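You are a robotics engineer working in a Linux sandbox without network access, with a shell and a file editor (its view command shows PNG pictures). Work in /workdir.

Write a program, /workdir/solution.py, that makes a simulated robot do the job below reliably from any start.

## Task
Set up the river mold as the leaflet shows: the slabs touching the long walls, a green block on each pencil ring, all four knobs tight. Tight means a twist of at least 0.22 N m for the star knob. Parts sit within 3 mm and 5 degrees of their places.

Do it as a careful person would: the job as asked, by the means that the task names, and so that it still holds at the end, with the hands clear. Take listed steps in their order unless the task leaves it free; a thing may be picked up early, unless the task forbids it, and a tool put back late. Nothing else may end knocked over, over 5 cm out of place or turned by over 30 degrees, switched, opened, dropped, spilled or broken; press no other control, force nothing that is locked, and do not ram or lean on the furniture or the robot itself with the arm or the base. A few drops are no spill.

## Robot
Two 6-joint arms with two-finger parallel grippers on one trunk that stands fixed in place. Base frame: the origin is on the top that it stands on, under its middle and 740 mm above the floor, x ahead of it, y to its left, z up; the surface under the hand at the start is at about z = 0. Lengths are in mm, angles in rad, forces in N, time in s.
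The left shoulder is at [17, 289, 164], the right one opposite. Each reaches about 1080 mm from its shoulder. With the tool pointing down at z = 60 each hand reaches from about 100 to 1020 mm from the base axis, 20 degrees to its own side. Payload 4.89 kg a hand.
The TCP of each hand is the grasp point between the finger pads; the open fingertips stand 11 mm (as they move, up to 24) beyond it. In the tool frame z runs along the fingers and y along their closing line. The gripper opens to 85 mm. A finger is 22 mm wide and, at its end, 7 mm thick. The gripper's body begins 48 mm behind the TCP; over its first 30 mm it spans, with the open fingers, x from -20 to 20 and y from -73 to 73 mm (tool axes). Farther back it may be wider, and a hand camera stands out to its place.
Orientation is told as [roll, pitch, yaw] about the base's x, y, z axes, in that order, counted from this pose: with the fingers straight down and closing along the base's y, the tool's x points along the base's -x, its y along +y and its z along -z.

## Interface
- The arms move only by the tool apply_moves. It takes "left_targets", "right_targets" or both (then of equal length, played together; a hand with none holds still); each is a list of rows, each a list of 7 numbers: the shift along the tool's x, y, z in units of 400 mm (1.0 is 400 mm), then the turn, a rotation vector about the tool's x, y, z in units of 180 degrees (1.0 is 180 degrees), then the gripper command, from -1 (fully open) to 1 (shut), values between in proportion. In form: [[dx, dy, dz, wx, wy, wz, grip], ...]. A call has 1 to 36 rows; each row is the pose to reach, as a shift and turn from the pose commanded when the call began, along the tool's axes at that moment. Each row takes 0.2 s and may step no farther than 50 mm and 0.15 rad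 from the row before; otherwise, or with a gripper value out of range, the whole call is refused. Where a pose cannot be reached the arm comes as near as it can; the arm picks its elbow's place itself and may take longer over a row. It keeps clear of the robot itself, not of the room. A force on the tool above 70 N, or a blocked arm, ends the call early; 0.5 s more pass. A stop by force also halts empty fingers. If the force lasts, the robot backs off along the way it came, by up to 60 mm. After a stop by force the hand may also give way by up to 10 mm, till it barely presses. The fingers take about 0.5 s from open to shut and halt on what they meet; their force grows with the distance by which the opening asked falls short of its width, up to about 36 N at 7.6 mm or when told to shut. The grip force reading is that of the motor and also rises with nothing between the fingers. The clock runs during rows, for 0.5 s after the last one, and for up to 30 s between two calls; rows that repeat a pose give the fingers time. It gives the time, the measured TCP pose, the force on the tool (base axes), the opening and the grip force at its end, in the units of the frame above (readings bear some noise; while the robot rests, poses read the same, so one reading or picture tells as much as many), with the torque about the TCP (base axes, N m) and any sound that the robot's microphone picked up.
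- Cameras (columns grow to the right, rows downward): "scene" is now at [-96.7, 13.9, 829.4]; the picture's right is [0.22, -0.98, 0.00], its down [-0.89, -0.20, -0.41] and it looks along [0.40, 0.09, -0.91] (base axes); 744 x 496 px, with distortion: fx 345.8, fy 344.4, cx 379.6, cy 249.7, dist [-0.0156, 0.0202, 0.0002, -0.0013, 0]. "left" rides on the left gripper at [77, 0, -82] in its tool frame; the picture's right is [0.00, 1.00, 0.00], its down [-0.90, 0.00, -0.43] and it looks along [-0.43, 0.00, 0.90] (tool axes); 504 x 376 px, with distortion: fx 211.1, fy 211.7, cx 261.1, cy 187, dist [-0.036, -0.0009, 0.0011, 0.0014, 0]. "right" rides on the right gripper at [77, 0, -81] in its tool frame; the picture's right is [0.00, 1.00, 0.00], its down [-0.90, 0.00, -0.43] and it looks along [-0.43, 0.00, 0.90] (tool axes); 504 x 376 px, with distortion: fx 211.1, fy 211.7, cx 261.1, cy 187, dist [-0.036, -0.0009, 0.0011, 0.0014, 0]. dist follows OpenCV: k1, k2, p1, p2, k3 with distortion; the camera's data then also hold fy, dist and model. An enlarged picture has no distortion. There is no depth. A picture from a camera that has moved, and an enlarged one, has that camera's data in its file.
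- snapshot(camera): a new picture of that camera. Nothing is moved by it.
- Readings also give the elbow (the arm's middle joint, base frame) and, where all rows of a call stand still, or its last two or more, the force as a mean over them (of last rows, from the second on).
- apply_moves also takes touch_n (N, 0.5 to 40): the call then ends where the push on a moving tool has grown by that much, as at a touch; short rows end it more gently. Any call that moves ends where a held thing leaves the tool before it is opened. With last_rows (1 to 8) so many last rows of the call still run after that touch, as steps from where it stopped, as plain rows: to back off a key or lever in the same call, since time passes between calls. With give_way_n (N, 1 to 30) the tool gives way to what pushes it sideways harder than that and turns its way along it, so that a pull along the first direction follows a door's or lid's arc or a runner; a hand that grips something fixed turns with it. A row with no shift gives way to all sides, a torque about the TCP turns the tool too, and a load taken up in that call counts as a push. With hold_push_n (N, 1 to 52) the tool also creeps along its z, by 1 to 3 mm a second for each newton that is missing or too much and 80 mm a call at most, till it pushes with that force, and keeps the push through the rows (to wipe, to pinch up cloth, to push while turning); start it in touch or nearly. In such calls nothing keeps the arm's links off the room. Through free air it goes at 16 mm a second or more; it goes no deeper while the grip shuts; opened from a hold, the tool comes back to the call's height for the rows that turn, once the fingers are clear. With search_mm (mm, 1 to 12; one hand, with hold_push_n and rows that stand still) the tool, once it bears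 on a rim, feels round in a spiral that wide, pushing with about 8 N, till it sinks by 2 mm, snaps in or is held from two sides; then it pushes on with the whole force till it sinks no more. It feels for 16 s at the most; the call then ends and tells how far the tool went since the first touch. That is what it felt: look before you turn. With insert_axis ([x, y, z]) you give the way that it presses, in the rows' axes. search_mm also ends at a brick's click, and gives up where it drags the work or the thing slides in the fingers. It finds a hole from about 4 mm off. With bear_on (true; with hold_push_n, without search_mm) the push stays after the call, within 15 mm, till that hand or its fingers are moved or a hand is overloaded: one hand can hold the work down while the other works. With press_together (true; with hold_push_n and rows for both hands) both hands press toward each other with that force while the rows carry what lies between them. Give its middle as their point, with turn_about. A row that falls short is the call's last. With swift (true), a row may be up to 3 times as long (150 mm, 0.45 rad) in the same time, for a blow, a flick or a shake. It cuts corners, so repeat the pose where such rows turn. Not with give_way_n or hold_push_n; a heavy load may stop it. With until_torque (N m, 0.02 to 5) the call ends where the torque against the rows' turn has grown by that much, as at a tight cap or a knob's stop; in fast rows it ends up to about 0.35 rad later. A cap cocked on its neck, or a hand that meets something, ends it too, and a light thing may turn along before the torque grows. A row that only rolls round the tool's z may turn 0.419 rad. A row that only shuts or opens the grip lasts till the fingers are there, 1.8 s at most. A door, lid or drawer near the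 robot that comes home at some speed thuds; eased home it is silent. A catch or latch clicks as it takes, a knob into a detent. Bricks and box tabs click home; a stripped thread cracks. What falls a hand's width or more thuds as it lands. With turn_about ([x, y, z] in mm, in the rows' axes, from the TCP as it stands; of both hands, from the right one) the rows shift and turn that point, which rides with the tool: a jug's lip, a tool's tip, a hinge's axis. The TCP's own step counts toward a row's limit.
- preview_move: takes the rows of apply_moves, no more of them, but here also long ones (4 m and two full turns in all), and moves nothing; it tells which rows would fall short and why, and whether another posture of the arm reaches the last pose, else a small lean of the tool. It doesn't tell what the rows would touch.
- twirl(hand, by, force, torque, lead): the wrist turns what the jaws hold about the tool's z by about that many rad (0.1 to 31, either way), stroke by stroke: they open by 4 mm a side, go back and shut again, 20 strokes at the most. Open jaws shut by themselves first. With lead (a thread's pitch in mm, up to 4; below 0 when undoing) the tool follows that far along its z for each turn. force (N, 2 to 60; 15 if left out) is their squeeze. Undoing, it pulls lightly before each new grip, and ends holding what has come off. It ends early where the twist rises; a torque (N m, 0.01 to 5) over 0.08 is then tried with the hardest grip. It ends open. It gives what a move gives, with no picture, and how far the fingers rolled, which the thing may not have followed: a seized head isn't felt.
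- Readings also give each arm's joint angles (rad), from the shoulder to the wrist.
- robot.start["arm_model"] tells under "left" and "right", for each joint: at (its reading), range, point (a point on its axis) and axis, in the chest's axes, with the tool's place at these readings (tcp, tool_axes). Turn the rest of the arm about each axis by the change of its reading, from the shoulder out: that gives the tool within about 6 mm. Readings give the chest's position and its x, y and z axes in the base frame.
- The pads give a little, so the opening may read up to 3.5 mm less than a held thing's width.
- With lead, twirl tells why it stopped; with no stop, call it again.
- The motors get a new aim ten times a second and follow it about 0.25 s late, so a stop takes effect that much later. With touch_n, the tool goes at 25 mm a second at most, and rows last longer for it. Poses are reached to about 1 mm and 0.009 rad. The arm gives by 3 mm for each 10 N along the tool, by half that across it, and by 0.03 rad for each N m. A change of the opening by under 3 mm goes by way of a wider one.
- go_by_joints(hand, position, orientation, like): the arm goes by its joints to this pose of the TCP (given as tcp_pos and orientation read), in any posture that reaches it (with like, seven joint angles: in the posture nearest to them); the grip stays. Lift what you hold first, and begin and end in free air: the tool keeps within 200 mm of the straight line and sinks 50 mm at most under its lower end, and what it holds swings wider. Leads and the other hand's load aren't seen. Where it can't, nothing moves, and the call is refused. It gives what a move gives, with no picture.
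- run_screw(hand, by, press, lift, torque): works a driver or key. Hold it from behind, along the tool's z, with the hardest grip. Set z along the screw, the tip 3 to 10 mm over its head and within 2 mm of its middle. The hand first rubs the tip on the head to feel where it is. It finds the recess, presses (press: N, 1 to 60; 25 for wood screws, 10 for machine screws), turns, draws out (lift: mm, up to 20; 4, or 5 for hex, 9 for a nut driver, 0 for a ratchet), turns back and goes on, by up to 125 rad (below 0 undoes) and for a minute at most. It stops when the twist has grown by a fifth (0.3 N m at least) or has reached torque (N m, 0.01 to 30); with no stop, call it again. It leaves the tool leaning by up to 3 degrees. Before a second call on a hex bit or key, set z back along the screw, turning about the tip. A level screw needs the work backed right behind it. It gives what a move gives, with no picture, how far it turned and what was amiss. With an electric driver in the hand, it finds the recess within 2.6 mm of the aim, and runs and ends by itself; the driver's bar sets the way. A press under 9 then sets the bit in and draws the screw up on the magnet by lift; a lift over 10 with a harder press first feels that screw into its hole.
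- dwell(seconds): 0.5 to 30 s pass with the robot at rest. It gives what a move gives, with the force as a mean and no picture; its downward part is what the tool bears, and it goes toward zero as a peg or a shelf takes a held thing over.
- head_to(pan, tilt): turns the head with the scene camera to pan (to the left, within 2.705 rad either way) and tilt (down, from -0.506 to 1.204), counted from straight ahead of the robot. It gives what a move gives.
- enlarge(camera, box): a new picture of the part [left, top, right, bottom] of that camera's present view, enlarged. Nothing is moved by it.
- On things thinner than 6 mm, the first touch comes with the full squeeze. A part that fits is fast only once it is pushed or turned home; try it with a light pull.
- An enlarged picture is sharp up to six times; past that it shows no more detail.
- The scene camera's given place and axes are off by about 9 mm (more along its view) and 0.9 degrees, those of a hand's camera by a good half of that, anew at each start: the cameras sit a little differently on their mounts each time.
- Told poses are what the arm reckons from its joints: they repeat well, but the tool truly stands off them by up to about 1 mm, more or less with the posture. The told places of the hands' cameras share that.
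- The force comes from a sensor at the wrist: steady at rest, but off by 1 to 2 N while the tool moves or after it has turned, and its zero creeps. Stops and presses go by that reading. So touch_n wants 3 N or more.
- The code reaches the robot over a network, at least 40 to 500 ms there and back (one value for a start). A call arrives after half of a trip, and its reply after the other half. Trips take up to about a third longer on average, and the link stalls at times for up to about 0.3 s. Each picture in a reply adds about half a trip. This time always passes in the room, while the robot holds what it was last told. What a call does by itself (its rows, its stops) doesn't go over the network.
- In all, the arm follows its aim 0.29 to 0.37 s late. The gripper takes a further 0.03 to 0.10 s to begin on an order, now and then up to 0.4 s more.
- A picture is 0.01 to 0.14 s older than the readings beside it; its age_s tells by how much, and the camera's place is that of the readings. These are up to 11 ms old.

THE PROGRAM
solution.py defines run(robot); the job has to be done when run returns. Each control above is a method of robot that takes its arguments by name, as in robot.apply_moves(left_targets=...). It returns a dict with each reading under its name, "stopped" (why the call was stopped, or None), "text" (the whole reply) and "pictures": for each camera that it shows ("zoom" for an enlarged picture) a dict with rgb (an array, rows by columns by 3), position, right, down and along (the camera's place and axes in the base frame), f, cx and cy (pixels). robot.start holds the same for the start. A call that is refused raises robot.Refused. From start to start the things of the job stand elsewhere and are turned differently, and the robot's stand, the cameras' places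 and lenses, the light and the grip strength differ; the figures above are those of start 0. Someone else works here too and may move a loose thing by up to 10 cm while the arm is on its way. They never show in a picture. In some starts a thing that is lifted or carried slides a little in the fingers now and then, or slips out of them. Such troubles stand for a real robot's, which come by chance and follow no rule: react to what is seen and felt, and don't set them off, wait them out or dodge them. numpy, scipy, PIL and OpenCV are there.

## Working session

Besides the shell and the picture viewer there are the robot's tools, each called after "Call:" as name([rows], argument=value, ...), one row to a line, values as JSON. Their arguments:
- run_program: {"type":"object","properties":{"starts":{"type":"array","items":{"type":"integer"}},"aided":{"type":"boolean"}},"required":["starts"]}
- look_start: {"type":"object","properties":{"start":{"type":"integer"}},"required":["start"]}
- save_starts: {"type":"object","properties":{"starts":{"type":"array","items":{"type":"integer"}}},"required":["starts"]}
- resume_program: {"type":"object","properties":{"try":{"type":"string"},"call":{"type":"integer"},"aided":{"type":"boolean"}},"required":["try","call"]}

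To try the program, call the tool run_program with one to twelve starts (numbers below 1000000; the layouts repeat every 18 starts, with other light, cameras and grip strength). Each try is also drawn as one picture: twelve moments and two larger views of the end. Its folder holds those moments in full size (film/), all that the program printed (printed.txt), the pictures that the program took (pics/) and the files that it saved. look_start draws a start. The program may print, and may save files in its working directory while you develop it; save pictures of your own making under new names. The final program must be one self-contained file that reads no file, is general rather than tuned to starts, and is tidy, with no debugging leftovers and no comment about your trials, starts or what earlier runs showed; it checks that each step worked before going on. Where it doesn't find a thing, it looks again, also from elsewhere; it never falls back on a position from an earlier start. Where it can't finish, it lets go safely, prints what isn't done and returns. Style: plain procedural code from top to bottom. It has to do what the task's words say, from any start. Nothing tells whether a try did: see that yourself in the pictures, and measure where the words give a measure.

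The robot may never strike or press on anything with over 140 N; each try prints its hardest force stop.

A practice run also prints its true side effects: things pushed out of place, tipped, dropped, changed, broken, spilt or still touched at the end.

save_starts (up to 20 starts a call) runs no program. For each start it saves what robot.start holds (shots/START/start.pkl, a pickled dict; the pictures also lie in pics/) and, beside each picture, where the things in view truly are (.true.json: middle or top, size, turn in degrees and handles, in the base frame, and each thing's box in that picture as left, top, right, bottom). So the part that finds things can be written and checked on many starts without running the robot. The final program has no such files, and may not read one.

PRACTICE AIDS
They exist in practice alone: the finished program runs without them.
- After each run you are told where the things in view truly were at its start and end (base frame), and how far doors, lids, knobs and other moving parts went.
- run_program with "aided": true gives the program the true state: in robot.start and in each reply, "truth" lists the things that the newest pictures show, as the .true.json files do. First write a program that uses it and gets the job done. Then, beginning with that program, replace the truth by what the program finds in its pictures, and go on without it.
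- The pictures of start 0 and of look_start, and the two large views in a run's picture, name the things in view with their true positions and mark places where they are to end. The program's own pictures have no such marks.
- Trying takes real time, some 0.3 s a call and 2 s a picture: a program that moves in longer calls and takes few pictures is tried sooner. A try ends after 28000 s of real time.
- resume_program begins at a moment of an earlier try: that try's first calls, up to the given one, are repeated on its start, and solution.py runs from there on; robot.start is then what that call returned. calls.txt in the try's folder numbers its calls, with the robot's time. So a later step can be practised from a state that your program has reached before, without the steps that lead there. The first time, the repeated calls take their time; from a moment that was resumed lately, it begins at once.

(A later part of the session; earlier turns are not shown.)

```bash
cd /workdir && cat src/d_scan.py; cat tools/x10.py; cat build.sh; ls runs/036_start142 | head; cat runs/036_start142/printed.txt | cut -c1-200 | tail -60
```

```text
# ---------------------------------------------------------------- keeping track of the loose parts

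class Part:
    def __init__(self, kind, place):
        self.kind, self.frame = kind, place
        self.seen_in, self.sharpness = 0, 0.0  # the last picture that showed it; pixels per mm behind its frame
        self.doubted = False  # whether the last picture that should have shown it didn't
        self.suspect = False  # whether it may have fallen over
        self.grooves = 0.0  # how surely a long wall's grooves are on the side that its frame says


def middle_of(part):
    return (part.frame @ part.kind.middle)[:3, 3]


def upright(part):
    return part.frame[2, 2] > 0.9999


def propped(part):
    """Whether a part leans or lies on something other than the bench."""
    return not any(abs((part.frame @ inv(lie))[2] - (0, 0, 1, 0)) @ (100, 100, 0, 1) < 2 for lie in part.kind.lies)


def mold_plate():
    return Part(KIT["plate"], job.plate)


def loose(kind):
    return [part for part in job.loose if part.kind is kind]


def carried():
    return [Part(grip.part.kind, frame(job.aim[hand]) @ inv(grip.frame)) for hand, grip in job.grip.items() if grip]


def missing(kind):
    return COUNTS[kind.name] - sum(part.kind is kind for part in job.loose + job.placed + carried())


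def open_bench(shot):
    """The picture without the studs, the leaflet, what the hands hold and all beyond the bench."""
    sheet = transform(job.leaflet @ shift(pitch=SHEET_PITCH), at_height(along_outline(SHEET, 400)[0], 0))
    corners = job.bench.mean(0) + along_outline(rectangle(*np.ptp(job.bench, axis=0)), 400)[0]
    hidden = silhouette(shot, sheet, 3) | ~silhouette(shot, np.vstack([at_height(corners, z) for z in (0, 45)]))
    for stud in STUDS:
        hidden |= silhouette(shot, transform(job.plate, grid([-4, 4], [-4, 4], [PLATE_TOP, STUD_TOP]) + (*stud, 0)))
    return without(shot, hidden | shadow_of(shot, carried()))


def without_known(shot, but=None, colour=None):
    """The picture without the mold and the known parts. For a part that may lie on top of them, only
    those of its own colour are left out. A white one stands out from the plate by the shade round it."""
    plate = shadow_of(shot, [mold_plate()])
    things = [part for part in job.placed + job.loose
              if part is not but and not part.doubted and colour in (None, part.kind.colour)]
    rest = without(shot, shadow_of(shot, things) | plate & (colour is None))
    if colour == "white":
        rest.seen &= ~plate | ndimage.binary_erosion(plate, iterations=7)
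        rest.colours = {**colours(shot), "white": colours(shot)["white"] * (1 - plate * colours(shot)["shade"])}
    return rest


def groove_contrast(shot, place):
    """How much darker a long wall's top is where its grooves should be than across from them."""
    spots = grid([x + step for x in (-GROOVE_X, GROOVE_X) for step in (-3, 0, 3)], [6.5, 7.5], [44])
    grooves, across = (project(shot, transform(place, spots * (1, side, 1))) for side in (-1, 1))
    darker = np.log((sample(shot.rgb[..., 0], across) + 20) / (sample(shot.rgb[..., 0], grooves) + 20))
    return (darker * (sample(shot.seen, grooves) & sample(shot.seen, across))).mean()


def note(shot, part, place):
    """Takes over the place at which a picture shows a part, unless a much closer picture gave it."""
    sharpness = shot.f / apart(place, shot.told)
    part.seen_in, part.doubted = shot.number, False
    if sharpness < 0.7 * part.sharpness and apart(place, part.frame) < 5:
        return
    part.frame, part.sharpness = place, sharpness
    if part.kind.name == "long wall" and upright(part) and sharpness > 0.6:
        part.grooves += sharpness ** 2 * groove_contrast(shot, place)
        if part.grooves < 0:
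            part.frame, part.grooves = place @ shift(yaw=np.pi), -part.grooves


def follow(shot, part):
    """Refines a known part's place; forgets the part where the picture shows bare bench instead."""
    shot = without_known(shot, part, part.kind.colour if propped(part) else None)
    in_view = judge(shot, part.kind, part.frame).in_view
    if in_view < 0.3:
        return
    place, share = fit_thing([shot], part.kind, part.frame)
    verdict = judge(shot, part.kind, place)
    if share + verdict.lenient > 1.15 and verdict.lenient > 0.35:
        note(shot, part, place)
        return
    part.doubted = upright(part) or not part.kind.round  # a small fallen part merges with its shadow
    covered = shadow_of(shot, [part], 1) & shot.seen
    if in_view > 0.6 and colours(shot)["bench"][covered].sum() > 0.8 * covered.sum():
        job.loose.remove(part)


def discover(shot, kind, fallen):
    """The places, with scores, of the unknown parts of this kind, upright or fallen, that the picture shows."""
    def coloured(shot):
        return ndimage.binary_opening(ndimage.binary_fill_holes(colours(shot)[kind.colour] * shot.seen > 0.5))

    whole, shot = shot, without_known(shot, colour=kind.colour if fallen else None)
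    if kind.colour == "white":
        shot = without(shot, shadow_of(shot, [mold_plate()]))
    patches, _ = ndimage.label(coloured(whole if fallen else shot))
    lies, spread, least, in_view, ends = kind.lies[:1], LEVEL, 0.4, 0.65, 2
    if fallen:
        lies = [shift(z=z) @ lie for z in (0, 19, 38, 62) for lie in kind.lies]
        spread, least, in_view, ends = ASKEW, 0.2, 0.45 if kind.round else 0.35, 1
    for label in np.flatnonzero(np.bincount(patches[coloured(shot)]) > 1.2 * kind.length):
        for _ in range(4):
            place, score = max([best_place(shot, patches == label, kind, lie) for lie in lies],
                               key=lambda found: found[1])
            if score < least:
                break
            place, share = fit_thing([shot], kind, place, spread, (8, 5, 3, 1.5))
            verdict = judge(shot, kind, place)
            if share + verdict.score < 1.35 or verdict.score < 0.5 or verdict.in_view < in_view or verdict.ends < ends:
                break
            if gap_to_surroundings(middle_of(Part(kind, place))[None, None]) > 0:
                yield place, share + verdict.score
            shot = without(shot, shadow_of(shot, [Part(kind, place)]))


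def scan(shot):
    """Brings the list of loose parts up to date with a picture."""
    shot = open_bench(shot)
    for part in list(job.loose):
        follow(shot, part)
    for fallen, kind in product([False] + [True] * (job.upset and shot.camera in HANDS), map(KIT.get, COUNTS)):
        if not missing(kind) and (fallen or not any(part.doubted for part in loose(kind))):
            continue
        for place, _ in sorted(discover(shot, kind, fallen), key=lambda found: -found[1]):
            unseen = [part for part in loose(kind) if part.seen_in != shot.number and not fallen]
            moved = [part for part in unseen if part.doubted and apart(part.frame, place) < 120]
            if moved or unseen and not missing(kind):
                job.loose.remove(min(moved or unseen, key=lambda part: apart(part.frame, place)))
            if missing(kind):
                job.loose.append(Part(kind, place))
                job.loose[-1].suspect = job.upset
                note(shot, job.loose[-1], place)


def survey(camera):
    shot = look(camera)
    scan(shot)
    return shot


def nearer_hand(spot):
    return "left" if spot[1] > job.plate[1, 3] + 120 else "right"


def whim(count):
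    """Random costs that grow with each setback, so that what failed isn't just repeated."""
    return job.setbacks * job.chance.uniform(0, 1, count)


def viewpoint(hand, spot, distance, yaw):
    """A pose from which the hand's camera sees the spot, as steeply and as near to yaw as may be,
    and how unhandy it is."""
    turn, slant, more = grid(np.arange(-6, 6) * np.pi / 6, [-0.3, 0, 0.35, 0.7, 1.0], [0, -40, 60]).T
    hands = shift(*spot, pitch=slant, yaw=yaw + turn) @ shift(77 - 0.35 * (distance + more), 0, distance + more - 82)
    poses = pose_of(hands)
    sight = np.linspace(np.tile(spot, (len(poses), 1)), (hands @ MOUNT)[:, :3, 3], 12, axis=1)
    in_the_way = MAST + arm_links(hand, poses)[0][:5] + arm_links(OTHER[hand], PARK[OTHER[hand]][None])[0]
    good = (clearance(hand, poses, 85, obstacles()) > 10) & (gap_to_capsules(sight, 0, in_the_way) > 25)
    costs = np.where(good & (poses[:, 2] > 75), 3 * abs(slant) + abs(turn) + abs(more) / 50, np.inf)
    costs += whim(len(costs))
    return poses[np.argmin(costs)], costs.min()


def view(spot, distance, yaw, hands=HANDS, take=survey):
    """A close picture of a spot, or None where no hand's camera gets there."""
    options = {hand: viewpoint(hand, spot, distance, yaw) for hand in hands}
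    hand = min(hands, key=lambda hand: options[hand][1] + 4 * (hand != nearer_hand(spot)))
    if options[hand][1] == np.inf:
        return None
    park(OTHER[hand])
    return take(hand) if works(travel, hand, options[hand][0], 85) else None


def from_three_sides(thing):
    yaw = wrap(np.arctan2(thing.frame[1, 0], thing.frame[0, 0]), np.pi)
    shots = [view(middle_of(thing), 160 + thing.kind.length / 3, yaw + turn, take=look) for turn in (-1.57, 0, 1.57)]
    return [open_bench(shot) for shot in shots if shot]


def repose(kind, place, maps):
    """How likely a part is to rest like this: flat rather than on an edge, and not in the air."""
    body = transform(place, kind.body)
    afloat = max(0, min(body[:, 2].min(), *gap_to_things(body[None], maps)) - 2)
    on_bench, on_plate = (not propped(Part(kind, shift(z=-floor) @ place)) for floor in (0, PLATE_TOP))
    on_edge = 0 if kind.round else abs(place[2, 1:3]).min()
    return 0.2 * on_bench + 0.3 * on_plate - 0.3 * on_edge - 0.03 * afloat


def locate(shots, kind, thing, lies):
    """Takes note of a part about the place of a thing if the pictures agree on how it lies."""
    shots, fits, maps = [without_known(shot, colour=kind.colour) for shot in shots], [], obstacles()
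    for shot, lie in product(shots, lies):
        guess, score = best_place(shot, shadow_of(shot, [thing], 5), kind, lie)
        pivot = shift(*(guess @ kind.middle)[:3, 3])
        turns = np.arange(4 if kind.round else 1) * np.pi / 2 if score > 0.25 else []
        for turn, spread in product(turns, (LEVEL, ASKEW)):
            place = pivot @ shift(yaw=turn) @ inv(pivot) @ guess
            place, share = fit_thing(shots, kind, place, spread, (12, 8, 5, 3, 1.5))
            score = np.mean([judge(other, kind, place).score for other in shots])
            fits.append((share + score + repose(kind, place, maps), place))
    quality, place = max(fits, key=lambda fit: fit[0], default=(0, None))
    if quality > 1.25:
        job.loose.append(Part(kind, place))


def examine(part):
    """Finds how a part lies that may have fallen over; forgets it if it isn't there."""
    kind, shots = part.kind, from_three_sides(part)
    part.suspect = False
    if shots or not possible_grips([part], HANDS, True):
        job.loose.remove(part)
        lifts = middle_of(part)[2] - (kind.lies @ kind.middle)[:, 2, 3]
        locate(shots, kind, part, [*kind.lies, *(shift(z=lifts) @ kind.lies)[lifts > 8]])


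def search_mold(kind):
    """Looks for a part that rests on the plate, on the walls or on both."""
    rests = shift(z=[PLATE_TOP, WALL_TOP, 42], pitch=[0, 0, 0.3])
    locate(from_three_sides(mold_plate()), kind, mold_plate(), [rest @ lie for rest in rests for lie in kind.lies[:2]])


def examine_suspects():
    for part in [part for part in job.loose if part.suspect]:
        examine(part)


def search(kinds):
    """Looks closely wherever the bench hasn't been seen bare, until all parts of these kinds are known."""
    axes = [np.arange(low + 25, high - 25, 5) for low, high in job.bench.T]
    cells = at_height(grid(*axes), 0)
    for yaw, berth in (0, 12), (1.5, -1), (-1.5, -1):  # at first it keeps away from known things
        doubt = 0.4 * (gap_to_surroundings(cells[:, None]) > 10)
        shots = [survey(hand) for hand in HANDS]
        for _ in range(10):
            for shot in filter(None, shots + [survey("scene")]):
                pixels, shot = project(shot, cells), without_known(open_bench(shot))
                seen = sample(shot.seen, pixels) & (doubt > 0)
                doubt[seen] = sample(colours(shot)["bench"], pixels[seen]) < 0.5
            examine_suspects()
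            if not any(map(missing, kinds)):
                return
            blind = (doubt * (gap_to_things(cells[:, None], obstacles()) > berth)).reshape(len(axes[0]), -1)
            shares = (cv2.GaussianBlur(blind, (0, 0), 4) + 3 * cv2.GaussianBlur(blind, (0, 0), 14)).ravel()
            if shares.max() < 0.1:
                break
            spot = cells[np.argmax(shares)]
            doubt[norm(cells - spot, axis=1) < 60] = 0
            shots = [view(spot, 280, yaw)]
        for kind in kinds:
            if missing(kind) and kind.colour == "white":
                search_mold(kind)
        job.upset = True
    job.vain_searches += any(map(missing, kinds))




# recovery test: lets go of parts right over their places
class Done(BaseException): pass
DICE = []; DROPS = Counter()
_line_up = line_up
def line_up(hand, pose):
    if not DICE: DICE.append(np.random.default_rng(int(abs(job.fix['left'][0]) * 1e4)))
    grip = job.grip[hand]; name = grip.part.kind.name
    if not DROPS[name] and DICE[0].random() < {"slab": 0.6, "bar": 0.6, "block": 0.25, "knob": 0.3}.get(name, 0):
        DROPS[name] += 1
        straight(hand, raised(pose, DICE[0].uniform(0, 14)), step=5, rest=2)
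        set_gap(hand, grip.width + 8); print('TIP', name, pp(job.aim[hand])); set_gap(hand, 0)
    return _line_up(hand, pose)
def tighten(grip, place):
    pass
_search = search
def search(kinds):
    if job.vain_searches:
        if not loose(kinds[0]): raise Done()
        return
    _search(kinds)
_works = works
def works(action, *arguments):
    def traced(*a):
        try: action(*a)
        except (IndexError, ValueError): traceback.print_exc(file=sys.stdout); raise
    return _works(traced, *arguments)
#!/bin/sh
# usage: build.sh [extra files]
cd /workdir && cat src/*.py "$@" > solution.py
calls.txt
film
film.png
log.pkl
log.txt
pics
printed.txt
solution.py
real 3781 cpu 401 pictures 349 MB 372
Not in place: knob, knob, knob
Setback: the knob doesn't go in
Setback: the knob doesn't go in
Setback: the knob doesn't go in
Setback: the knob doesn't go in
Setback: the knob doesn't go in
Setback: the knob doesn't go in
Setback: the knob doesn't go in
Setback: the knob doesn't go in
Setback: the knob doesn't go in
Setback: the knob doesn't go in
Setback: th
```

```bash
cd /workdir && cat src/a_base.py; cat tools/lab.py; cat tools/dev.py
```

```text
"""Sets up the river mold: long walls, short walls, slabs, blocks, clamp bars and star knobs.

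Lengths are in mm and angles in rad. A pose is (x, y, z, roll, pitch, yaw). A hand's frame has
z up along the wrist, y along the closing line and the camera towards -x. A part's frame has its
origin in the middle of its underside and x along its length.
"""
import re
from collections import Counter
from itertools import chain, product
from types import SimpleNamespace

import cv2
import numpy as np
from numpy.linalg import inv, norm
from scipy import ndimage
from scipy.interpolate import CubicSpline
from scipy.spatial import KDTree
from scipy.spatial.transform import Rotation

job = SimpleNamespace()  # all that is known about the robot and the bench; filled by begin()


class Trouble(Exception):
    """A step did not work."""


def works(action, *arguments):
    """Tells whether an action went through. A setback is only reported."""
    try:
        action(*arguments)
    except (Trouble, job.robot.Refused, IndexError, ValueError) as trouble:  # the last two: a fit has broken down
        print(f"Setback: {trouble}")
        return False
    return True


# ---------------------------------------------------------------- geometry

def frame(pose):
    pose = np.asarray(pose, float)
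    matrix = np.zeros(pose.shape[:-1] + (4, 4))
    matrix[..., :3, :3] = Rotation.from_euler("xyz", pose[..., 3:]).as_matrix()
    matrix[..., :3, 3] = pose[..., :3]
    matrix[..., 3, 3] = 1
    return matrix


def pose_of(matrix):
    return np.concatenate([matrix[..., :3, 3], Rotation.from_matrix(matrix[..., :3, :3]).as_euler("xyz")], -1)


def shift(x=0.0, y=0.0, z=0.0, roll=0.0, pitch=0.0, yaw=0.0):
    return frame(np.stack(np.broadcast_arrays(x, y, z, roll, pitch, yaw), -1))


def raised(pose, by):
    return pose + np.array([0, 0, by, 0, 0, 0])


def transform(matrix, points):
    return np.asarray(points, float) @ np.swapaxes(matrix[..., :3, :3], -1, -2) + matrix[..., None, :3, 3]


def apart(first, second):
    return norm(first[:3, 3] - second[:3, 3])


def wrap(angle, period=2 * np.pi):
    return (angle + period / 2) % period - period / 2


def at_height(points, z):
    return np.c_[points, np.full(len(points), float(z))]


def grid(*axes):
    return np.stack(np.meshgrid(*axes, indexing="ij"), -1).reshape(-1, len(axes)).astype(float)


def rectangle(length, width):
    return np.array([(-1, -1), (1, -1), (1, 1), (-1, 1)]) * (length / 2, width / 2)


def circle(radius, centre=(0, 0), corners=56):
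    angles = np.arange(corners) * 2 * np.pi / corners
    return np.c_[radius * np.cos(angles), radius * np.sin(angles)] + centre


def along_outline(outline, count):
    """Evenly spaced points of an anticlockwise outline, and its outward normals there."""
    sides = np.roll(outline, -1, 0) - outline
    lengths = norm(sides, axis=1)
    ends = np.cumsum(lengths)
    way = (np.arange(count) + 0.5) * ends[-1] / count
    k = np.searchsorted(ends, way)
    ahead = sides[k] / lengths[k, None]
    return outline[k] + ahead * (way - ends[k] + lengths[k])[:, None], ahead[:, ::-1] * (1, -1)


# ---------------------------------------------------------------- the kit

PLATE_TOP, WALL_TOP, BAR_TOP, STUD_TOP = 18.0, 62.0, 76.0, 93.5
THREAD_START = 83.0  # the height of a knob that is only set on its stud
PITCH = 1.25
TWIST = 0.35  # N m; well over the 0.22 that counts as tight
SLAB_PUSH = 19.0  # a slab is set down this far from its wall, which leaves room for a finger
STUDS = grid([-70, 70], [-85, 85])
GROOVE_X = 136.0
RINGS = [(-70, 9.5), (70, 9.5)]
LIVE_EDGE = CubicSpline(np.linspace(-128, 128, 21), [
    -13.0, -14.0, -17.2, -21.7, -26.7, -30.4, -31.7, -30.5, -27.3, -23.0, -19.0,
    -16.3, -15.3, -15.3, -15.9, -16.7, -17.7, -19.1, -21.3, -24.3, -27.2])
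LOBE = 2 * np.pi / 7
MIXES = {"light": (1, 0, 0), "white": (1, 0, -0.6), "wood": (1, 0, -1), "green": (-0.3, 1, -0.7),
         "black": (0, 0, -1)}  # the mix of red, green and blue in which each material stands out


def marking(outline, z, count, mix, look, up=1):
    """An edge on a flat face. Outwards the colour mix 'falls', 'rises' or 'changes', or it is a 'line'."""
    points, normals = along_outline(outline, count)
    outward, faces = at_height(normals, 0), np.tile([[(0, 0, up), (0, 0, 0)]], (count, 1, 1))
    return SimpleNamespace(points=at_height(points, z), along=np.cross((0, 0, 1), outward), outward=outward,
                           faces=faces, mix=MIXES[mix], look=look, cores=())


def prism(outline, low, high, count, chamfer=1.0):
    """A prism's edges, each with its points, its directions and the two faces that meet in it."""
    points, normals = along_outline(outline, count)
    side = at_height(normals, 0)
    along, edges = np.cross((0, 0, 1), side), []
    for z, up in ((low, -1), (high, 1)):
        cap = at_height(0 * points, up)
        edges.append((at_height(points, z - up * chamfer), along, side, side + cap))
        edges.append((at_height(points - chamfer * normals, z), along, side + cap, cap))
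    side = np.cross(at_height(np.roll(outline, -1, 0) - outline, 0), (0, 0, 1))
    side /= norm(side, axis=1)[:, None]
    for z in np.arange(low + 3, high - 2, 4):
        edges.append((at_height(outline, z), at_height(0 * outline, 1), side, np.roll(side, 1, 0)))
    return edges


def solid(edges, mix, cores):
    """An edge is part of the silhouette where just one of its two faces is towards the camera and
    the line of sight misses the cores, which are discs (radius, z) inside the body."""
    points, along, first, second = map(np.vstack, zip(*edges))
    return SimpleNamespace(points=points, along=along, outward=first + second, faces=np.stack([first, second], 1),
                           mix=MIXES[mix], look="falls", cores=cores)


def make_kit():
    """The shapes. period is the turn after which one looks the same. It is best gripped across its
    width at x = waist, with the fingertips bite below its top, and it sinks into its place by depth.
    lies are its frames on the bench: upright, on either side and, where that differs, upside down."""
    def kind(name, outline, height, colour, period, markings=(), edges=(), cores=(), waist=0, bite=0, depth=0):
        length = np.ptp(outline[:, 0])
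        edges = edges or prism(outline, 0, height, 200 if length > 100 else 70)
        rim = np.vstack([outline, along_outline(outline, int(length / 4))[0]])
        body = np.vstack([at_height(rim, 0), at_height(rim, height)])
        tip = np.array([0, 1, -1, 2][:4 if name in ("slab", "knob") else 3]) * np.pi / 2
        lies = (shift(roll=tip) if length > 100 else shift(pitch=tip) @ shift(yaw=-tip / 7)) @ shift(z=-height / 2)
        return name, SimpleNamespace(
            name=name, outline=outline, length=length, height=height, colour=colour, period=period,
            edges=[solid(edges, colour, cores), *markings], body=body, middle=shift(z=height / 2),
            lies=shift(z=-transform(lies, body)[..., 2].min(1)) @ lies,
            round=length < 100, waist=waist, bite=bite, depth=depth)

    def holes(x, height, look):
        return [marking(circle(4.5, (side * x, 0)), z, 24, "light", look, up)
                for side in (-1, 1) for z, up in ((1, -1), (height - 1, 1))]

    groove = np.array([(-6.5, -10), (-6.5, -5), (6.5, -5), (6.5, -10)])
    wall = np.vstack([(-150, -10), groove - (GROOVE_X, 0), groove + (GROOVE_X, 0), rectangle(300, 20)[1:]])
    xs = np.linspace(-129, 129, 44)
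    slab = np.vstack([np.c_[xs, LIVE_EDGE(xs)], (129, 31.5), (-129, 31.5)])
    star = circle(17.1 + 1.9 * np.cos(np.arange(42) * np.pi / 3), corners=42) @ [(0, 1), (-1, 0)]
    rings = [marking(circle(16.8, ring), 20, 40, "light", "line") for ring in RINGS]
    brass = [marking(circle(6.2), 19, 40, "wood", "falls")]
    cores = [(9.5, 0), (10, 3.5), (14, 8), (14.5, 11.5), (14.5, 15), (14, 18.5)]
    plate = rectangle(327.5, 218)
    return dict([
        kind("plate", plate, PLATE_TOP, "light", np.pi, edges=prism(plate, PLATE_TOP, PLATE_TOP, 200, 0)),
        kind("long wall", wall, 44, "white", np.pi, holes(70, 44, "rises"), bite=20, depth=76),
        kind("short wall", rectangle(159, 12), 44, "white", np.pi, bite=20, depth=44),
        kind("slab", slab, 20, "wood", 2 * np.pi, rings, prism(slab, 0, 20, 200, 0), waist=28, bite=14, depth=44),
        kind("bar", rectangle(208, 26), 14, "wood", np.pi, holes(85, 14, "changes"), bite=11, depth=32),
        kind("block", circle(15), 24, "green", 0, bite=18, depth=24),
        kind("knob", star, 19, "black", LOBE, brass, prism(star, 7.5, 19, 70) + prism(circle(11), 0, 8, 40), cores,
             bite=15, depth=11)])


KIT = make_kit()
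COUNTS = {"long wall": 2, "short wall": 2, "slab": 2, "block": 4, "bar": 2, "knob": 4}  # leaflet's order
BENCH = (788, 1192)
SHEET = rectangle(297, 420) + (148.5, 0)  # the leaflet, from the middle of its foot
SHEET_PITCH = -1.10


"""Offline helpers: load a run's log and restore the job state of any picture."""
import os; os.environ['OPENBLAS_NUM_THREADS']='1'
import sys,pickle,time,glob,copy; sys.path.insert(0,'/workdir'); sys.path.insert(0,'/workdir/tools')
import solution as S
from solution import *
from montage import montage
np.set_printoptions(legacy='1.25')
def load(run):
    g=glob.glob(f'/workdir/runs/{run}/log.pkl') or glob.glob(f'/workdir/runs/{run}*/log.pkl')
    f=open(g[0],'rb'); L=pickle.load(f)
    if isinstance(L,list): return L
    L=[L]
    while f.peek(1): L.append(pickle.load(f))
    return L
def _back(x):
    if getattr(x,'part',None) is True:
        p=Part(KIT[x.kind],x.frame); vars(p).update({k:v for k,v in vars(x).items() if k not in('kind','part')}); return p
    if isinstance(x,SimpleNamespace) and hasattr(x,'kind'):
        p=Part(KIT[x.kind.name],x.frame); p.held=getattr(x,'held',None); return p
    if isinstance(x,SimpleNamespace): return SimpleNamespace(**_back(vars(x)))
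    if isinstance(x,list): return [_back(v) for v in x]
    if isinstance(x,dict): return {k:_back(v) for k,v in x.items()}
    return copy.deepcopy(x)
def restore(e):
    vars(job).clear(); vars(job).update(upset=False,chance=np.random.default_rng(0),setbacks=0,misses=0,bumps={h:[] for h in HANDS}); vars(job).update(_back(e['job']))
    if hasattr(job,'load'): job.grip={h:p and SimpleNamespace(part=p,hand=h,frame=inv(p.held),width=opening(h),gap=opening(h)+10) for h,p in job.load.items()}
    s=copy.copy(e['shot']); s.rgb=np.float32(s.rgb); s.mixes={}; s.colours={}; s.number=getattr(s,"number",e["call"]); return s
def show(shot,mask=True):
    im=np.uint8(np.clip(shot.rgb,0,255)).copy()
    if mask: im[~shot.seen]=im[~shot.seen]//4*3+np.uint8([40,0,0])
    return im
def draw(im,shot,kind,place,col=(0,255,0),scale=1):
    for f in kind.edges:
        for p in edge_in_picture(shot,f,inv(camera_frame(shot))@place)[1]:
            if abs(p).max()<3000: cv2.circle(im,tuple(np.int32(np.round((p+.5)*scale-.5))),0,col)
    return im
NAMES={'walnut slab':'slab','long wall':'long wall','short wall':'short wall','clamp bar':'bar','hold-down block':'block','star knob':'knob'}
def from_truth(t):
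    k=KIT[NAMES[t['name']]]
    return Part(k,shift(t['centre'][0],t['centre'][1],t['foot_top_z'][0],yaw=np.radians(t['yaw']+(90 if k.name in('short wall','bar') else 0))))
def truths(e): return [from_truth(t) for t in e['truth'] if t['name'] in NAMES]
def err(p,T):
    c=[t for t in T if t.kind is p.kind]
    if not c: return np.full(3,999.)
    t=min(c,key=lambda t:norm(t.frame[:3,3]-p.frame[:3,3])); d=pose_of(inv(t.frame)@p.frame)
    return np.r_[d[:2],np.degrees(wrap(d[5]+(np.pi/2 if p.kind.name=='knob' else 0),p.kind.period)) if p.kind.period else 0]
def pics(specs,cols=3,scale=.8,mask=True,out='/workdir/tmp/m1.png'):
    """specs: {run: [picture numbers]}; draws the known parts"""
    ims=[]
    for r,ks in specs.items():
        L=load(r)
        for k in ks:
            s=restore(L[k]); im=show(open_bench(s) if mask==2 else s,mask)
            if mask:
                for p in job.loose+job.placed: draw(im,s,p.kind,p.frame,(255,0,255) if p.doubted else (0,255,0))
            cv2.putText(im,f'{r[4:]} #{k}',(5,20),0,.6,(255,255,0),2); ims.append(im)
    montage(out,ims,cols,scale)
def why(hand,poses,gap,maps,load=None,stance=PARK):
    poses, other = np.atleast_2d(poses), stance[OTHER[hand]]
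    links, allowed = arm_links(hand, poses)
    oth=[(a, b, radius + 15) for a, b, radius in arm_links(OTHER[hand], other[None])[0]]+[(*transform(frame(other), [(0, 0, 40), (-20, 0, 80)]), 100)]
    c,r = spheres(links[1:], 7); body=gripper_points(gap)
    if load is not None:
        rim = along_outline(load.kind.outline, 90)[0]
        body = np.vstack([body] + [transform(load.held, at_height(rim, z)) for z in (-SAG, load.kind.height)])
    P=transform(frame(poses),body)
    D=dict(allowed=allowed*200-100,armmast=gap_to_capsules(c,r,MAST)-8,armother=gap_to_capsules(c,r,oth)-8,armroom=gap_to_room(c,r),self=gap_to_capsules(c[:,28:],r[28:],links[:3])-26,armleaf=gap_to_leaflet(c,r)-10,low=(c[:,28:,2]-r[28:]).min(1)-40,
      things=gap_to_things(P,maps),leaf=gap_to_leaflet(P,0)-4,room=gap_to_room(P,0),gmast=gap_to_capsules(P,0,MAST)-5,gother=gap_to_capsules(P,0,oth)-5,gown=gap_to_capsules(P,0,links[:5])-21)
    A=np.array(list(D.values())); return [(list(D)[k],round(float(v),1)) for k,v in zip(A.argmin(0),A.min(0))]
def pp(T):
    p = pose_of(T) if np.ndim(T) == 2 else np.array(T); return np.r_[p[:3], np.degrees(p[3:])]
np.set_printoptions(suppress=True, precision=2, linewidth=200)
def stream(run):
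    f=open(glob.glob(f'/workdir/runs/{run}/log.pkl')[0],'rb'); k=0
    while f.peek(1):
        yield k,pickle.load(f); k+=1
import warnings; warnings.simplefilter('ignore')


# ---- development hooks
import pickle, time, copy, traceback
np.set_printoptions(suppress=True, precision=2, linewidth=200)
LOG = []; DEV = SimpleNamespace(tag='', truth=[], calls=0, depth=0)
def _by(): return [f.name for f in traceback.extract_stack() if f.name in globals() and f.name not in ('run', 'play', 'straight', '_by', 'look', 'f', 'survey')]
class Rec:
    def __init__(s, r): s.r = r; s.start = r.start; s.Refused = r.Refused
    def __getattr__(s, n):
        def f(**k):
            r = getattr(s.r, n)(**k); DEV.calls += 1
            if 'truth' in r: DEV.truth = r['truth']
            extra = [l for l in r['text'].split('\n') if not l.startswith(('left_', 'right_', 'chest', 'head', 'clock', 'taken', 'left joints', 'right joints'))]
            extra = ' | '.join(extra).replace("the force on the tool changed by as much as was asked; the commanded pose now lies on the row's line, as far along as the tool got", 'TOUCH')
            if n not in ('snapshot', 'enlarge'):
                h = k.get('hand') or ('left' if 'left_targets' in k else 'right')
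                print('   %s%d t=%s %s %s' % ('[' if extra else '.', DEV.calls, r.get('clock'), h[0], '>'.join(_by()[-2:])), pp(r[h + '_tcp_pos'] + r[h + '_orientation']).round(1), 'F', r[h + '_wrist_force'], 'T', r[h + '_torque'], 'w', r[h + '_grip_width'], extra[:400])
            return r
        return f
def _plain(x):
    if isinstance(x, Part): return SimpleNamespace(part=True, **{k: (v.name if k == 'kind' else _plain(v)) for k, v in vars(x).items()})
    if isinstance(x, list): return [_plain(v) for v in x]
    if isinstance(x, dict): return {k: _plain(v) for k, v in x.items() if k not in ('robot', 'lens', 'pictures_', 'truth')}
    if isinstance(x, SimpleNamespace): return SimpleNamespace(**_plain(vars(x)))
    return copy.deepcopy(x)
def state():
    return _plain(vars(job) | {'reply': {k: v for k, v in job.reply.items() if k != 'pictures'}})
_look = look
def look(camera, *a, **k):
    aim = job.aim[camera].copy() if camera in HANDS else None
    s = _look(camera, *a, **k)
    c = copy.copy(s); c.rgb = np.uint8(np.clip(s.rgb + .5, 0, 255)); c.mixes = {}; c.colours = {}
    drift = None if aim is None else difference(aim, job.aim[camera])
    print('   .%d look#%d' % (DEV.calls, len(LOG)), camera, '>'.join(_by()[-2:]), '' if aim is None else pp(drift))
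    with open('log.pkl', 'ab') as file: pickle.dump(dict(shot=c, job=state(), truth=DEV.truth, tag=DEV.tag, call=DEV.calls, by=_by(), drift=drift), file)
    LOG.append(0)
    return s
def pp(T):
    p = pose_of(T) if np.ndim(T) == 2 else np.array(T); return np.r_[p[:3], np.degrees(p[3:])]
_pick_up = pick_up
def pick_up(grip):
    DEV.tag = grip.part.kind.name
    print('PICK', DEV.tag, grip.hand, pp(grip.part.frame), 'grip', pp(grip.frame), 'gap', round(grip.gap, 1), 'final', grip.final, 'grooves', round(grip.part.grooves, 2), 'loose', len(job.loose), 't', job.reply['clock'])
    return _pick_up(grip)
import sys
def _watch(name, show):
    """Prints some of a function's local values when it ends."""
    f = globals()[name]
    def g(*a, **k):
        box = {}
        def prof(fr, ev, arg):
            if ev == 'call' and fr.f_code is f.__code__: box['f'] = fr; sys.setprofile(None)
        sys.setprofile(prof)
        try: return f(*a, **k)
        finally:
            sys.setprofile(None)
            try: print(name.upper(), *eval(show, {**globals(), **box['f'].f_locals}))
            except Exception as e: print(name.upper(), '?', repr(e))
    globals()[name] = g
_watch('check_hold', "(kind.name, np.round([x, z, np.degrees(pitch), ahead, share], 2))")
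_watch('plate_error', "((seen - plate)[:2, 3], round(share, 2))")
_watch('insert', "(kind.name, round(height, 1))")
_watch('feel_top', "(part.kind.name, round(height, 1))")
_watch('push_slab', "(met, pp(inv(place) @ slab.frame), round(share, 2))")
_off_ring = off_ring
def off_ring(shot, block):
    d = _off_ring(shot, block); print('OFF_RING', round(d, 2)); return d
_watch('locate', "(kind.name, thing.kind.name == 'plate', round(quality * 100), pp(place @ kind.middle) if fits else middle_of(thing))")
_watch('put_down', "(part.kind.name, pp(place), pp(pose))")
def resume(path, index):
    """Takes the state logged with a picture."""
    file = open(path, 'rb'); e = pickle.load(file)
    e = e[index] if isinstance(e, list) else [e, *[pickle.load(file) for _ in range(index)]][-1]
    def back(x):
        if getattr(x, 'part', None) is True:
            p = Part(KIT[x.kind], x.frame); vars(p).update({k: v for k, v in vars(x).items() if k not in ('kind', 'part')}); return p
        if isinstance(x, SimpleNamespace): return SimpleNamespace(**back(vars(x)))
        if isinstance(x, list): return [back(v) for v in x]
        if isinstance(x, dict): return {k: back(v) for k, v in x.items()}
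        return x
    vars(job).update(back(e['job'])); DEV.calls = e['call']
_run = run
def run(robot):
    import sys
    t0 = time.time(); c0 = time.process_time(); out = sys.stdout; sys.stdout = open('log.txt', 'w', buffering=1)
    try: _run(Rec(robot))
    except BaseException: traceback.print_exc(file=sys.stdout, limit=-5)
    finally:
        import resource
        print('real', round(time.time() - t0), 'cpu', round(time.process_time() - c0), 'pictures', len(LOG), 'MB', resource.getrusage(resource.RUSAGE_SELF).ru_maxrss // 1024)
        sys.stdout.close(); sys.stdout = out; print(''.join(l[:160].rstrip() + '\n' for i, l in enumerate(open('log.txt').readlines()[::-1]) if i < 2 or l.startswith('Setback'))[:400])
```

```bash
cd /workdir && cat src/f_pick.py
```

```text
# ---------------------------------------------------------------- picking up

PAD = 11.0  # from a finger's tip and sides to the middle of what it holds
CLOSE_UP_ERROR = 0.5  # how much too far ahead a hand's camera places what is right under the fingers


def grips(kind, lie, awkward):
    """The ways to hold a part that lies like this, in sets of one width and opening: the hand's frames
    in the part's frame and how unhandy each is. The awkward ones are narrow, shallow or far off its middle."""
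    turns, pitches, offsets, bite = [0], np.arange(-3, 8 if kind.round else 6) * 0.15, [0], kind.bite
    if abs(lie[2, 2]) > 0.5 and kind.round:
        turns = np.arange(0, 6.2, LOBE) if kind.period else np.arange(0, 3.1, 0.26)
    if lie[2, 2] < 0.5 and kind.round:  # at a slant, so that the wrist can turn it over
        pitches, offsets, bite = [-0.62, 0.95] + [0, 0.3] * awkward, [lie[0, 2] * (19 - kind.height / 2)], 26
    elif lie[2, 2] < 0.5:  # off its middle, so that the other hand can take it over
        offsets = np.array([-32, 32] + [-55, 55] * awkward) - kind.waist
    elif not kind.round:
        offsets = [0] + [-20, 20] * (not kind.waist) + [-79, -45, 45] * awkward
    turn, flip, pitch = grid(turns, [0, np.pi], pitches).T
    rim = along_outline(kind.outline, 600)[0]
    skin = transform(lie, np.vstack([at_height(rim, z) for z in np.linspace(0, kind.height, 3)]))
    for offset, play, less in grid(offsets, [10, 6][:1 + awkward], [0, 5][:1 + awkward]):
        x = kind.waist + offset
        if abs(x) + 5 > kind.length / 2:
            continue
        _, across, heights = skin[abs(skin[:, 0] - x) < PAD].T
        z = less + np.maximum(heights.max() - bite + PAD, PAD * (np.cos(pitch) + abs(np.sin(pitch))) + 3)
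        frames = (inv(lie) @ shift(yaw=turn) @ shift(x, (across.min() + across.max()) / 2, z, 0, pitch, flip)
                  @ shift(z=finger_reach(np.ptp(across)) - PAD))
        slant = np.arccos(np.clip(frames[:, 2, 2], -1, 1)) if kind.round else abs(pitch)
        costs = 6 * slant + abs(pitch) + 2 * (pitch < 0)
        yield frames, costs + abs(offset) / 10 + less + 10 - play, np.ptp(across), np.ptp(across) + play


def backed_off(poses, height):
    """Poses lifted a little and then drawn back along the fingers until they are that much higher."""
    up = frame(poses)[..., :3, 2]
    return raised(poses, 12) + np.concatenate([up * (height - 12) / up[..., 2:], 0 * up], -1)


def placing_pose(grip, place, maps):
    """The handiest pose that puts a gripped part at this place and lets go of it, or None."""
    kind = grip.part.kind
    step = 0.13 if kind.round else 2 * np.pi if kind.name == "long wall" else kind.period
    poses = pose_of(place @ shift(yaw=np.arange(0, 6.2, step)) @ grip.frame)
    room = np.min([clearance(grip.hand, raised(poses, up), grip.width + 6, maps) for up in (0, 50, 100)], axis=0)
    best = np.argmax(np.minimum(room, 6) - abs(poses[:, 5]) - 100 * (room < 1))
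    return poses[best] if room[best] >= 1 else None


def possible_grips(parts, hands, awkward):
    """The grips for which there is room at these parts, the handiest first."""
    options = []
    for part in parts:
        kind, maps, near = part.kind, obstacles(part), nearer_hand(part.frame[:3, 3])
        ways = [way for lie in kind.lies if (part.frame @ inv(lie))[2, 2] > 0.65 for way in grips(kind, lie, awkward)]
        for (frames, costs, width, gap), hand in product(ways, hands):
            poses = pose_of(part.frame @ frames)
            room = clearance(hand, poses, gap, maps)
            for up in (12, 40):
                k = np.flatnonzero(room > 2)
                if len(k):
                    room[k] = np.minimum(room[k], clearance(hand, backed_off(poses[k], kind.bite + up), gap, maps))
            twist = abs(wrap(poses[:, 5] - (job.aim[hand][5] if len(hands) == 1 else 0)))
            total = costs + 4 * (hand != near) + 0.5 * twist - 0.4 * np.minimum(room, 9) + whim(len(costs))
            options += [SimpleNamespace(part=part, hand=hand, frame=frames[k], width=width, gap=gap, cost=total[k],
                                        final=False) for k in np.flatnonzero(room > 2)]
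    return sorted(options, key=lambda grip: grip.cost)


def choose_grip(parts, target, hands=HANDS):
    """The handiest grip on one of the parts, or None. It is final if it can also put the part at its target."""
    fallback = []
    for awkward in (False, True):
        options = possible_grips(parts, hands, awkward)
        for grip in [grip for grip in options if upright(grip.part) and abs(grip.frame[0, 3]) < 42][:30]:
            if target is not None:
                place = job.plate_for[grip.hand] @ target
                grip.final = placing_pose(grip, place, obstacles(grip.part)) is not None
            if grip.final:
                return grip
        fallback += options[:1]
    return fallback[0] if fallback else None


def check_hold(grip, shot, slack):
    """Makes sure by sight that the load hasn't slid far in the fingers."""
    check_load(grip.hand)
    kind = grip.part.kind
    edges, least = list(kind.edges), 0.2 if kind.colour == "black" else 0.5
    if kind.colour == "white":  # what is behind it may be as white
        edges[0], least = SimpleNamespace(**{**vars(edges[0]), "look": "changes"}), 0
    pads, held = inv(camera_frame(shot)) @ frame(job.aim[grip.hand]) @ shift(z=-12), shift(z=12) @ inv(grip.frame)
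    (x, _, z, _, pitch, _), share = fit_edges([shot], edges, lambda slide, _: pads @ frame(slide) @ held,
                                              (3, 0.5, 4, 0.005, 0.07, 0.005), (8, 6, 4, 3, 2, 1.5))
    ahead = x + 0.9 * z * kind.round  # a small part is seen at a slant
    limits = (4.5 if kind.name == "short wall" else 3, 8, 0.1)
    if share < least / slack or (np.abs([ahead, z, pitch]) > np.multiply(limits, slack)).any():
        raise Trouble(f"the {kind.name} has slid in the fingers")


def expect(part, shot):
    if shot and (part.doubted or part not in job.loose):
        if part in job.loose:
            job.loose.remove(part)
        raise Trouble(f"the {part.kind.name} isn't where it was")


def pick_up(grip):
    """Lines the fingers up over the part by sight, grips it and lifts it off the bench."""
    part, hand, name, height = grip.part, grip.hand, grip.part.kind.name, grip.part.kind.bite + 12
    park(OTHER[hand])
    travel(hand, backed_off(pose_of(part.frame @ grip.frame), height), grip.gap)
    for _ in range(3):
        expect(part, survey(hand))
        pose = pose_of(part.frame @ grip.frame)
        above = backed_off(pose, height)
        if norm((above - job.aim[hand])[:3]) < 1.5:
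            break
        travel(hand, above)
    straight(hand, raised(pose, 12), pose, step=5, rest=2, touch_n=8)
    if job.aim[hand][2] > pose[2] + 3:
        part.suspect = True
        raise Trouble(f"the fingers met something on their way to the {name}")
    set_gap(hand, 0)
    width = opening(hand)
    if abs(width - grip.width) > 3:
        set_gap(hand, max(grip.gap, width + 6))
        part.suspect = True
        raise Trouble(f"the fingers shut to {width} mm, which isn't the {name}'s width")
    look(hand)
    miss = pose_of(inv(frame(pose)) @ frame(job.aim[hand])) * (1, 0, 1, 0, 1, 0)  # the fingers undo the rest
    grip.frame, job.grip[hand] = grip.frame @ frame(miss) @ shift(x=CLOSE_UP_ERROR), grip
    job.loose.remove(part)
    if not straight(hand, raised(pose, 12), above, step=12) or not holds(hand):
        raise Trouble(f"the {name} didn't come up with the hand")


def read_grooves(wall, hand):
    """Makes sure of the side that a long wall's grooves are on."""
    for x in (-100, 100):
        if wall.grooves < 0.2:
            expect(wall, view(transform(wall.frame, [(x, 0, 44)])[0], 150, job.aim[hand][5], [hand]))
    if wall.grooves < 0.2:
        raise Trouble("the long wall's grooves can't be made out")


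def drag_free(part):
    """Draws a part that is too hemmed in to be gripped into the open, with the shut fingers on its top."""
    body, maps = transform(part.frame, part.kind.body), obstacles(part)
    low, high = body[:, 2].min(), body[:, 2].max()
    x, y, _ = middle_of(part)
    ways = at_height(np.vstack([circle(far, corners=24) for far in (35, 70, 120)]), 0)
    swept = np.linspace(0 * ways, ways, 9)[:, :, None] + body * (1, 1, 0)
    points = swept.reshape(-1, 1, 3)
    gaps = np.minimum(gap_to_things(points, {top: maps[top] for top in maps if top > low + 5}),
                      gap_to_surroundings(points) - 12).reshape(swept.shape[:3])
    rubs = (gaps <= 0).mean(2)
    costs = 20 * (rubs.max(0) - rubs[0]) + np.exp(-gaps[-1] / 25).mean(1) + norm(ways, axis=1) / 1000
    options = []
    for hand, k, yaw in product(HANDS, np.argsort(costs)[:8], np.arange(-6, 6) * np.pi / 6):
        pose, way = np.r_[x, y, high + finger_reach(0), 0, 0, yaw], np.r_[ways[k], 0, 0, 0]
        if clearance(hand, np.linspace(pose, pose + way, 6), 0, maps).min() > 3:
            options.append((costs[k] + 0.02 * abs(yaw) + 0.02 * whim(None), hand, pose, way))
    if not options:
        return
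    _, hand, pose, way = min(options, key=lambda option: option[0])
    park(OTHER[hand])
    travel(hand, raised(pose, 20), 0)
    if abs(lower(hand, pose, 6)) < 6:
        straight(hand, job.aim[hand] + way, step=5, hold_push_n=8)
        job.aim[hand], part.frame = measured(hand), frame(way) @ part.frame
    straight(hand, raised(job.aim[hand], 50), step=15, rest=2)


def make_room(parts):
    """A grip on something that hems these parts in. Failing that, one of them is dragged out."""
    wanted = KDTree(np.vstack([transform(part.frame, part.kind.body) for part in parts]))
    near = [part for part in job.loose if wanted.query(transform(part.frame, part.kind.body))[0].min() < 25]
    grip = choose_grip(near, None)
    if grip:
        return grip
    for part in near:
        part.suspect = True
    drag_free(job.chance.choice(parts))
    raise Trouble(f"a {parts[0].kind.name} was hemmed in")


def fetch(kind, target):
    """Picks up a part of this kind, first one that lies on top of things, or else what is in the fingers' way."""
    examine_suspects()
    if missing(kind):
        search([kind])
    parts = [part for part in loose(kind) if propped(part)] or loose(kind)
    if not parts:
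        raise Trouble(f"no {kind.name} is to be found")
    grip = choose_grip(parts, target)
    if not grip:
        grip, target = make_room(parts), None
    part, hand = grip.part, grip.hand
    part.sharpness, yaw = 0.0, pose_of(part.frame @ grip.frame)[5]
    expect(part, view(middle_of(part), 190 + part.kind.length / 5, yaw, [hand]))
    if part.kind.name == "long wall" and upright(part):
        read_grooves(part, hand)
    grip = choose_grip([part], target, [hand])
    if not grip:
        raise Trouble(f"no room to grip a {kind.name}")
    pick_up(grip)
    return grip


# ---------------------------------------------------------------- putting down for a better grip

def let_go(grip, place, parts):
    set_gap(grip.hand, grip.width + 6)
    job.grip[grip.hand], grip.part.frame = None, place
    parts.append(grip.part)


def dead_end(part):
    """Whether a small part lies on its side with no room for a grip that sets it upright."""
    return (part.kind.round and abs(part.frame[2, 2]) < 0.5
            and not any(grip.frame[2, 2] > 0.45 for grip in possible_grips([part], HANDS, False)))


def bare_place(grip):
    """A free and handy place on the bench for the load, as nearly upright as the grip allows."""
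    kind, hand, maps = grip.part.kind, grip.hand, obstacles()
    x, y, yaw = grid(*[np.arange(low + 60, high - 60, 18) for low, high in job.bench.T], np.arange(0, 6.2, 0.39)).T
    handy = job.plate[:2, 3] + (40, 290 if hand == "left" else -290) + job.chance.uniform(-60, 60, 2)
    spins = shift(yaw=np.arange(28 if kind.round else 1) * LOBE / 4)
    for lie in kind.lies:
        spin = spins[np.argmax((lie @ spins @ grip.frame)[:, 2, 2])]
        if (lie @ spin @ grip.frame)[2, 2] < 0.45:
            continue
        places = shift(x, y, yaw=yaw) @ lie
        poses, room = pose_of(places @ spin @ grip.frame), np.zeros(len(places))
        for some in np.array_split(np.arange(len(places)), 50):
            points = transform(places[some], kind.body[::2]) * (1, 1, 0)
            room[some] = np.minimum(gap_to_things(points, maps), gap_to_surroundings(points) - 20)
        twist = abs(abs(poses[:, 5]) - 1.6 * (lie[2, 2] < 0.5))  # a lying part may be needed from its other end
        costs = norm(poses[:, :2] - handy, axis=1) / 15 + 3 * twist - np.minimum(room, 35) + 3 * whim(len(room))
        order = np.argsort(costs + 1000 * (room < 8))[:np.count_nonzero(room >= 8)]
        ways = (poses, None), (raised(poses, 45), grip), (backed_off(poses, 60), None)
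        for good in np.array_split(order, 100):
            for way, load in ways:
                good = good[clearance(hand, way[good], grip.gap, maps, load) > 4] if len(good) else good
            if len(good) and not dead_end(Part(kind, places[good[0]])):
                return places[good[0]] @ spin
    raise Trouble(f"no free place for the {kind.name}")


def put_down(grip):
    part, hand = grip.part, grip.hand
    park(OTHER[hand])
    survey("scene")
    place = bare_place(grip)
    pose = pose_of(place @ grip.frame)
    travel(hand, raised(pose, 28 + part.kind.length / 10))
    look(hand)
    if lower(hand, pose, 6 if part.kind.round else 12, 3) > part.kind.bite + 3:
        raise Trouble(f"something is in the way of the {part.kind.name}")
    let_go(grip, place, job.loose)
    part.suspect = not upright(part)
    straight(hand, raised(job.aim[hand], 12), backed_off(pose, 60), step=15, rest=2)


def meeting(grip, held):
    """The poses of the giving and of the taking hand at which a part can pass from one grip to the other."""
    giver, taker, maps = grip.hand, OTHER[grip.hand], obstacles()
    x, y, z, roll, yaw = grid([-60, 40], np.arange(-350, 351, 100), [110, 170], np.arange(1, 8, 2) * np.pi / 4,
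                              np.arange(12) * np.pi / 6).T
    places = shift(job.plate[0, 3] + x, job.plate[1, 3] + y, z, roll, 0, yaw) @ inv(grip.part.kind.middle)
    gives, takes = places @ grip.frame, places @ held
    spread = (gives - takes)[:, 1, 2] * (1 if giver == "left" else -1)
    good = (gives[:, 2, 2] > 0.45) & (takes[:, 2, 2] > 0.45) & (spread > 0.9)
    gives, takes = pose_of(gives[good]), pose_of(takes[good])
    for k in np.argsort(norm(gives[:, :3] - job.aim[giver][:3], axis=1) + gives[:, 2] - 300 * spread[good]):
        give, take = gives[k], takes[k]
        gaps = [gaps_round(giver, give[None], 85, maps, grip, PARK[taker])]
        for hand, pose, other in (giver, give, take), (taker, take, give):
            way = drawn_back(pose, np.linspace(0, 140, 8))
            gaps += [clearance(hand, way, 85, maps), gaps_round(hand, way[-1:], 85, maps, None, other)]
        if min(gap.min() for gap in gaps) > 15:
            return give, take
    raise Trouble(f"no room to pass the {grip.part.kind.name} to the other hand")


def drawn_back(pose, by=140):
    return pose_of(frame(pose) @ shift(z=by))


def hand_over(grip):
    """Passes a long part that had fallen over to the other hand, which holds it a quarter turn more upright."""
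    kind, giver, taker = grip.part.kind, grip.hand, OTHER[grip.hand]
    fingers = KDTree(transform(grip.frame, gripper_points(grip.width + 16)))
    lie = kind.lies[1 if grip.frame[2, 2] < -0.5 else 0]
    ways = [(cost, held, width) for frames, costs, width, _ in grips(kind, lie, True)
            for held, cost in zip(frames, costs)
            if fingers.query(transform(held, gripper_points(width + 25)))[0].min() > 12]
    if not ways:
        raise Trouble(f"no room for the other hand on the {kind.name}")
    _, held, width = min(ways, key=lambda way: way[0] - way[1][0, 0] * grip.frame[0, 0])
    give, take = meeting(grip, held)
    travel(giver, give)
    check_hold(grip, look(giver), 3)
    travel(taker, drawn_back(take), min(width + 25, 85))
    look(taker)
    if straight(taker, drawn_back(take, 50)) and straight(taker, take, step=5, touch_n=10):
        set_gap(taker, 0)
    if abs(opening(taker) - width) > 4:
        set_gap(taker, min(width + 25, 85))
        straight(taker, drawn_back(take), step=20)
        raise Trouble(f"the other hand didn't get hold of the {kind.name}")
    set_gap(giver, grip.width + 16)
    job.grip = {giver: None, taker: grip}
    grip.hand, grip.frame, grip.width, grip.gap = taker, held, width, width + 10
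    straight(giver, drawn_back(give), step=20, rest=2)
```

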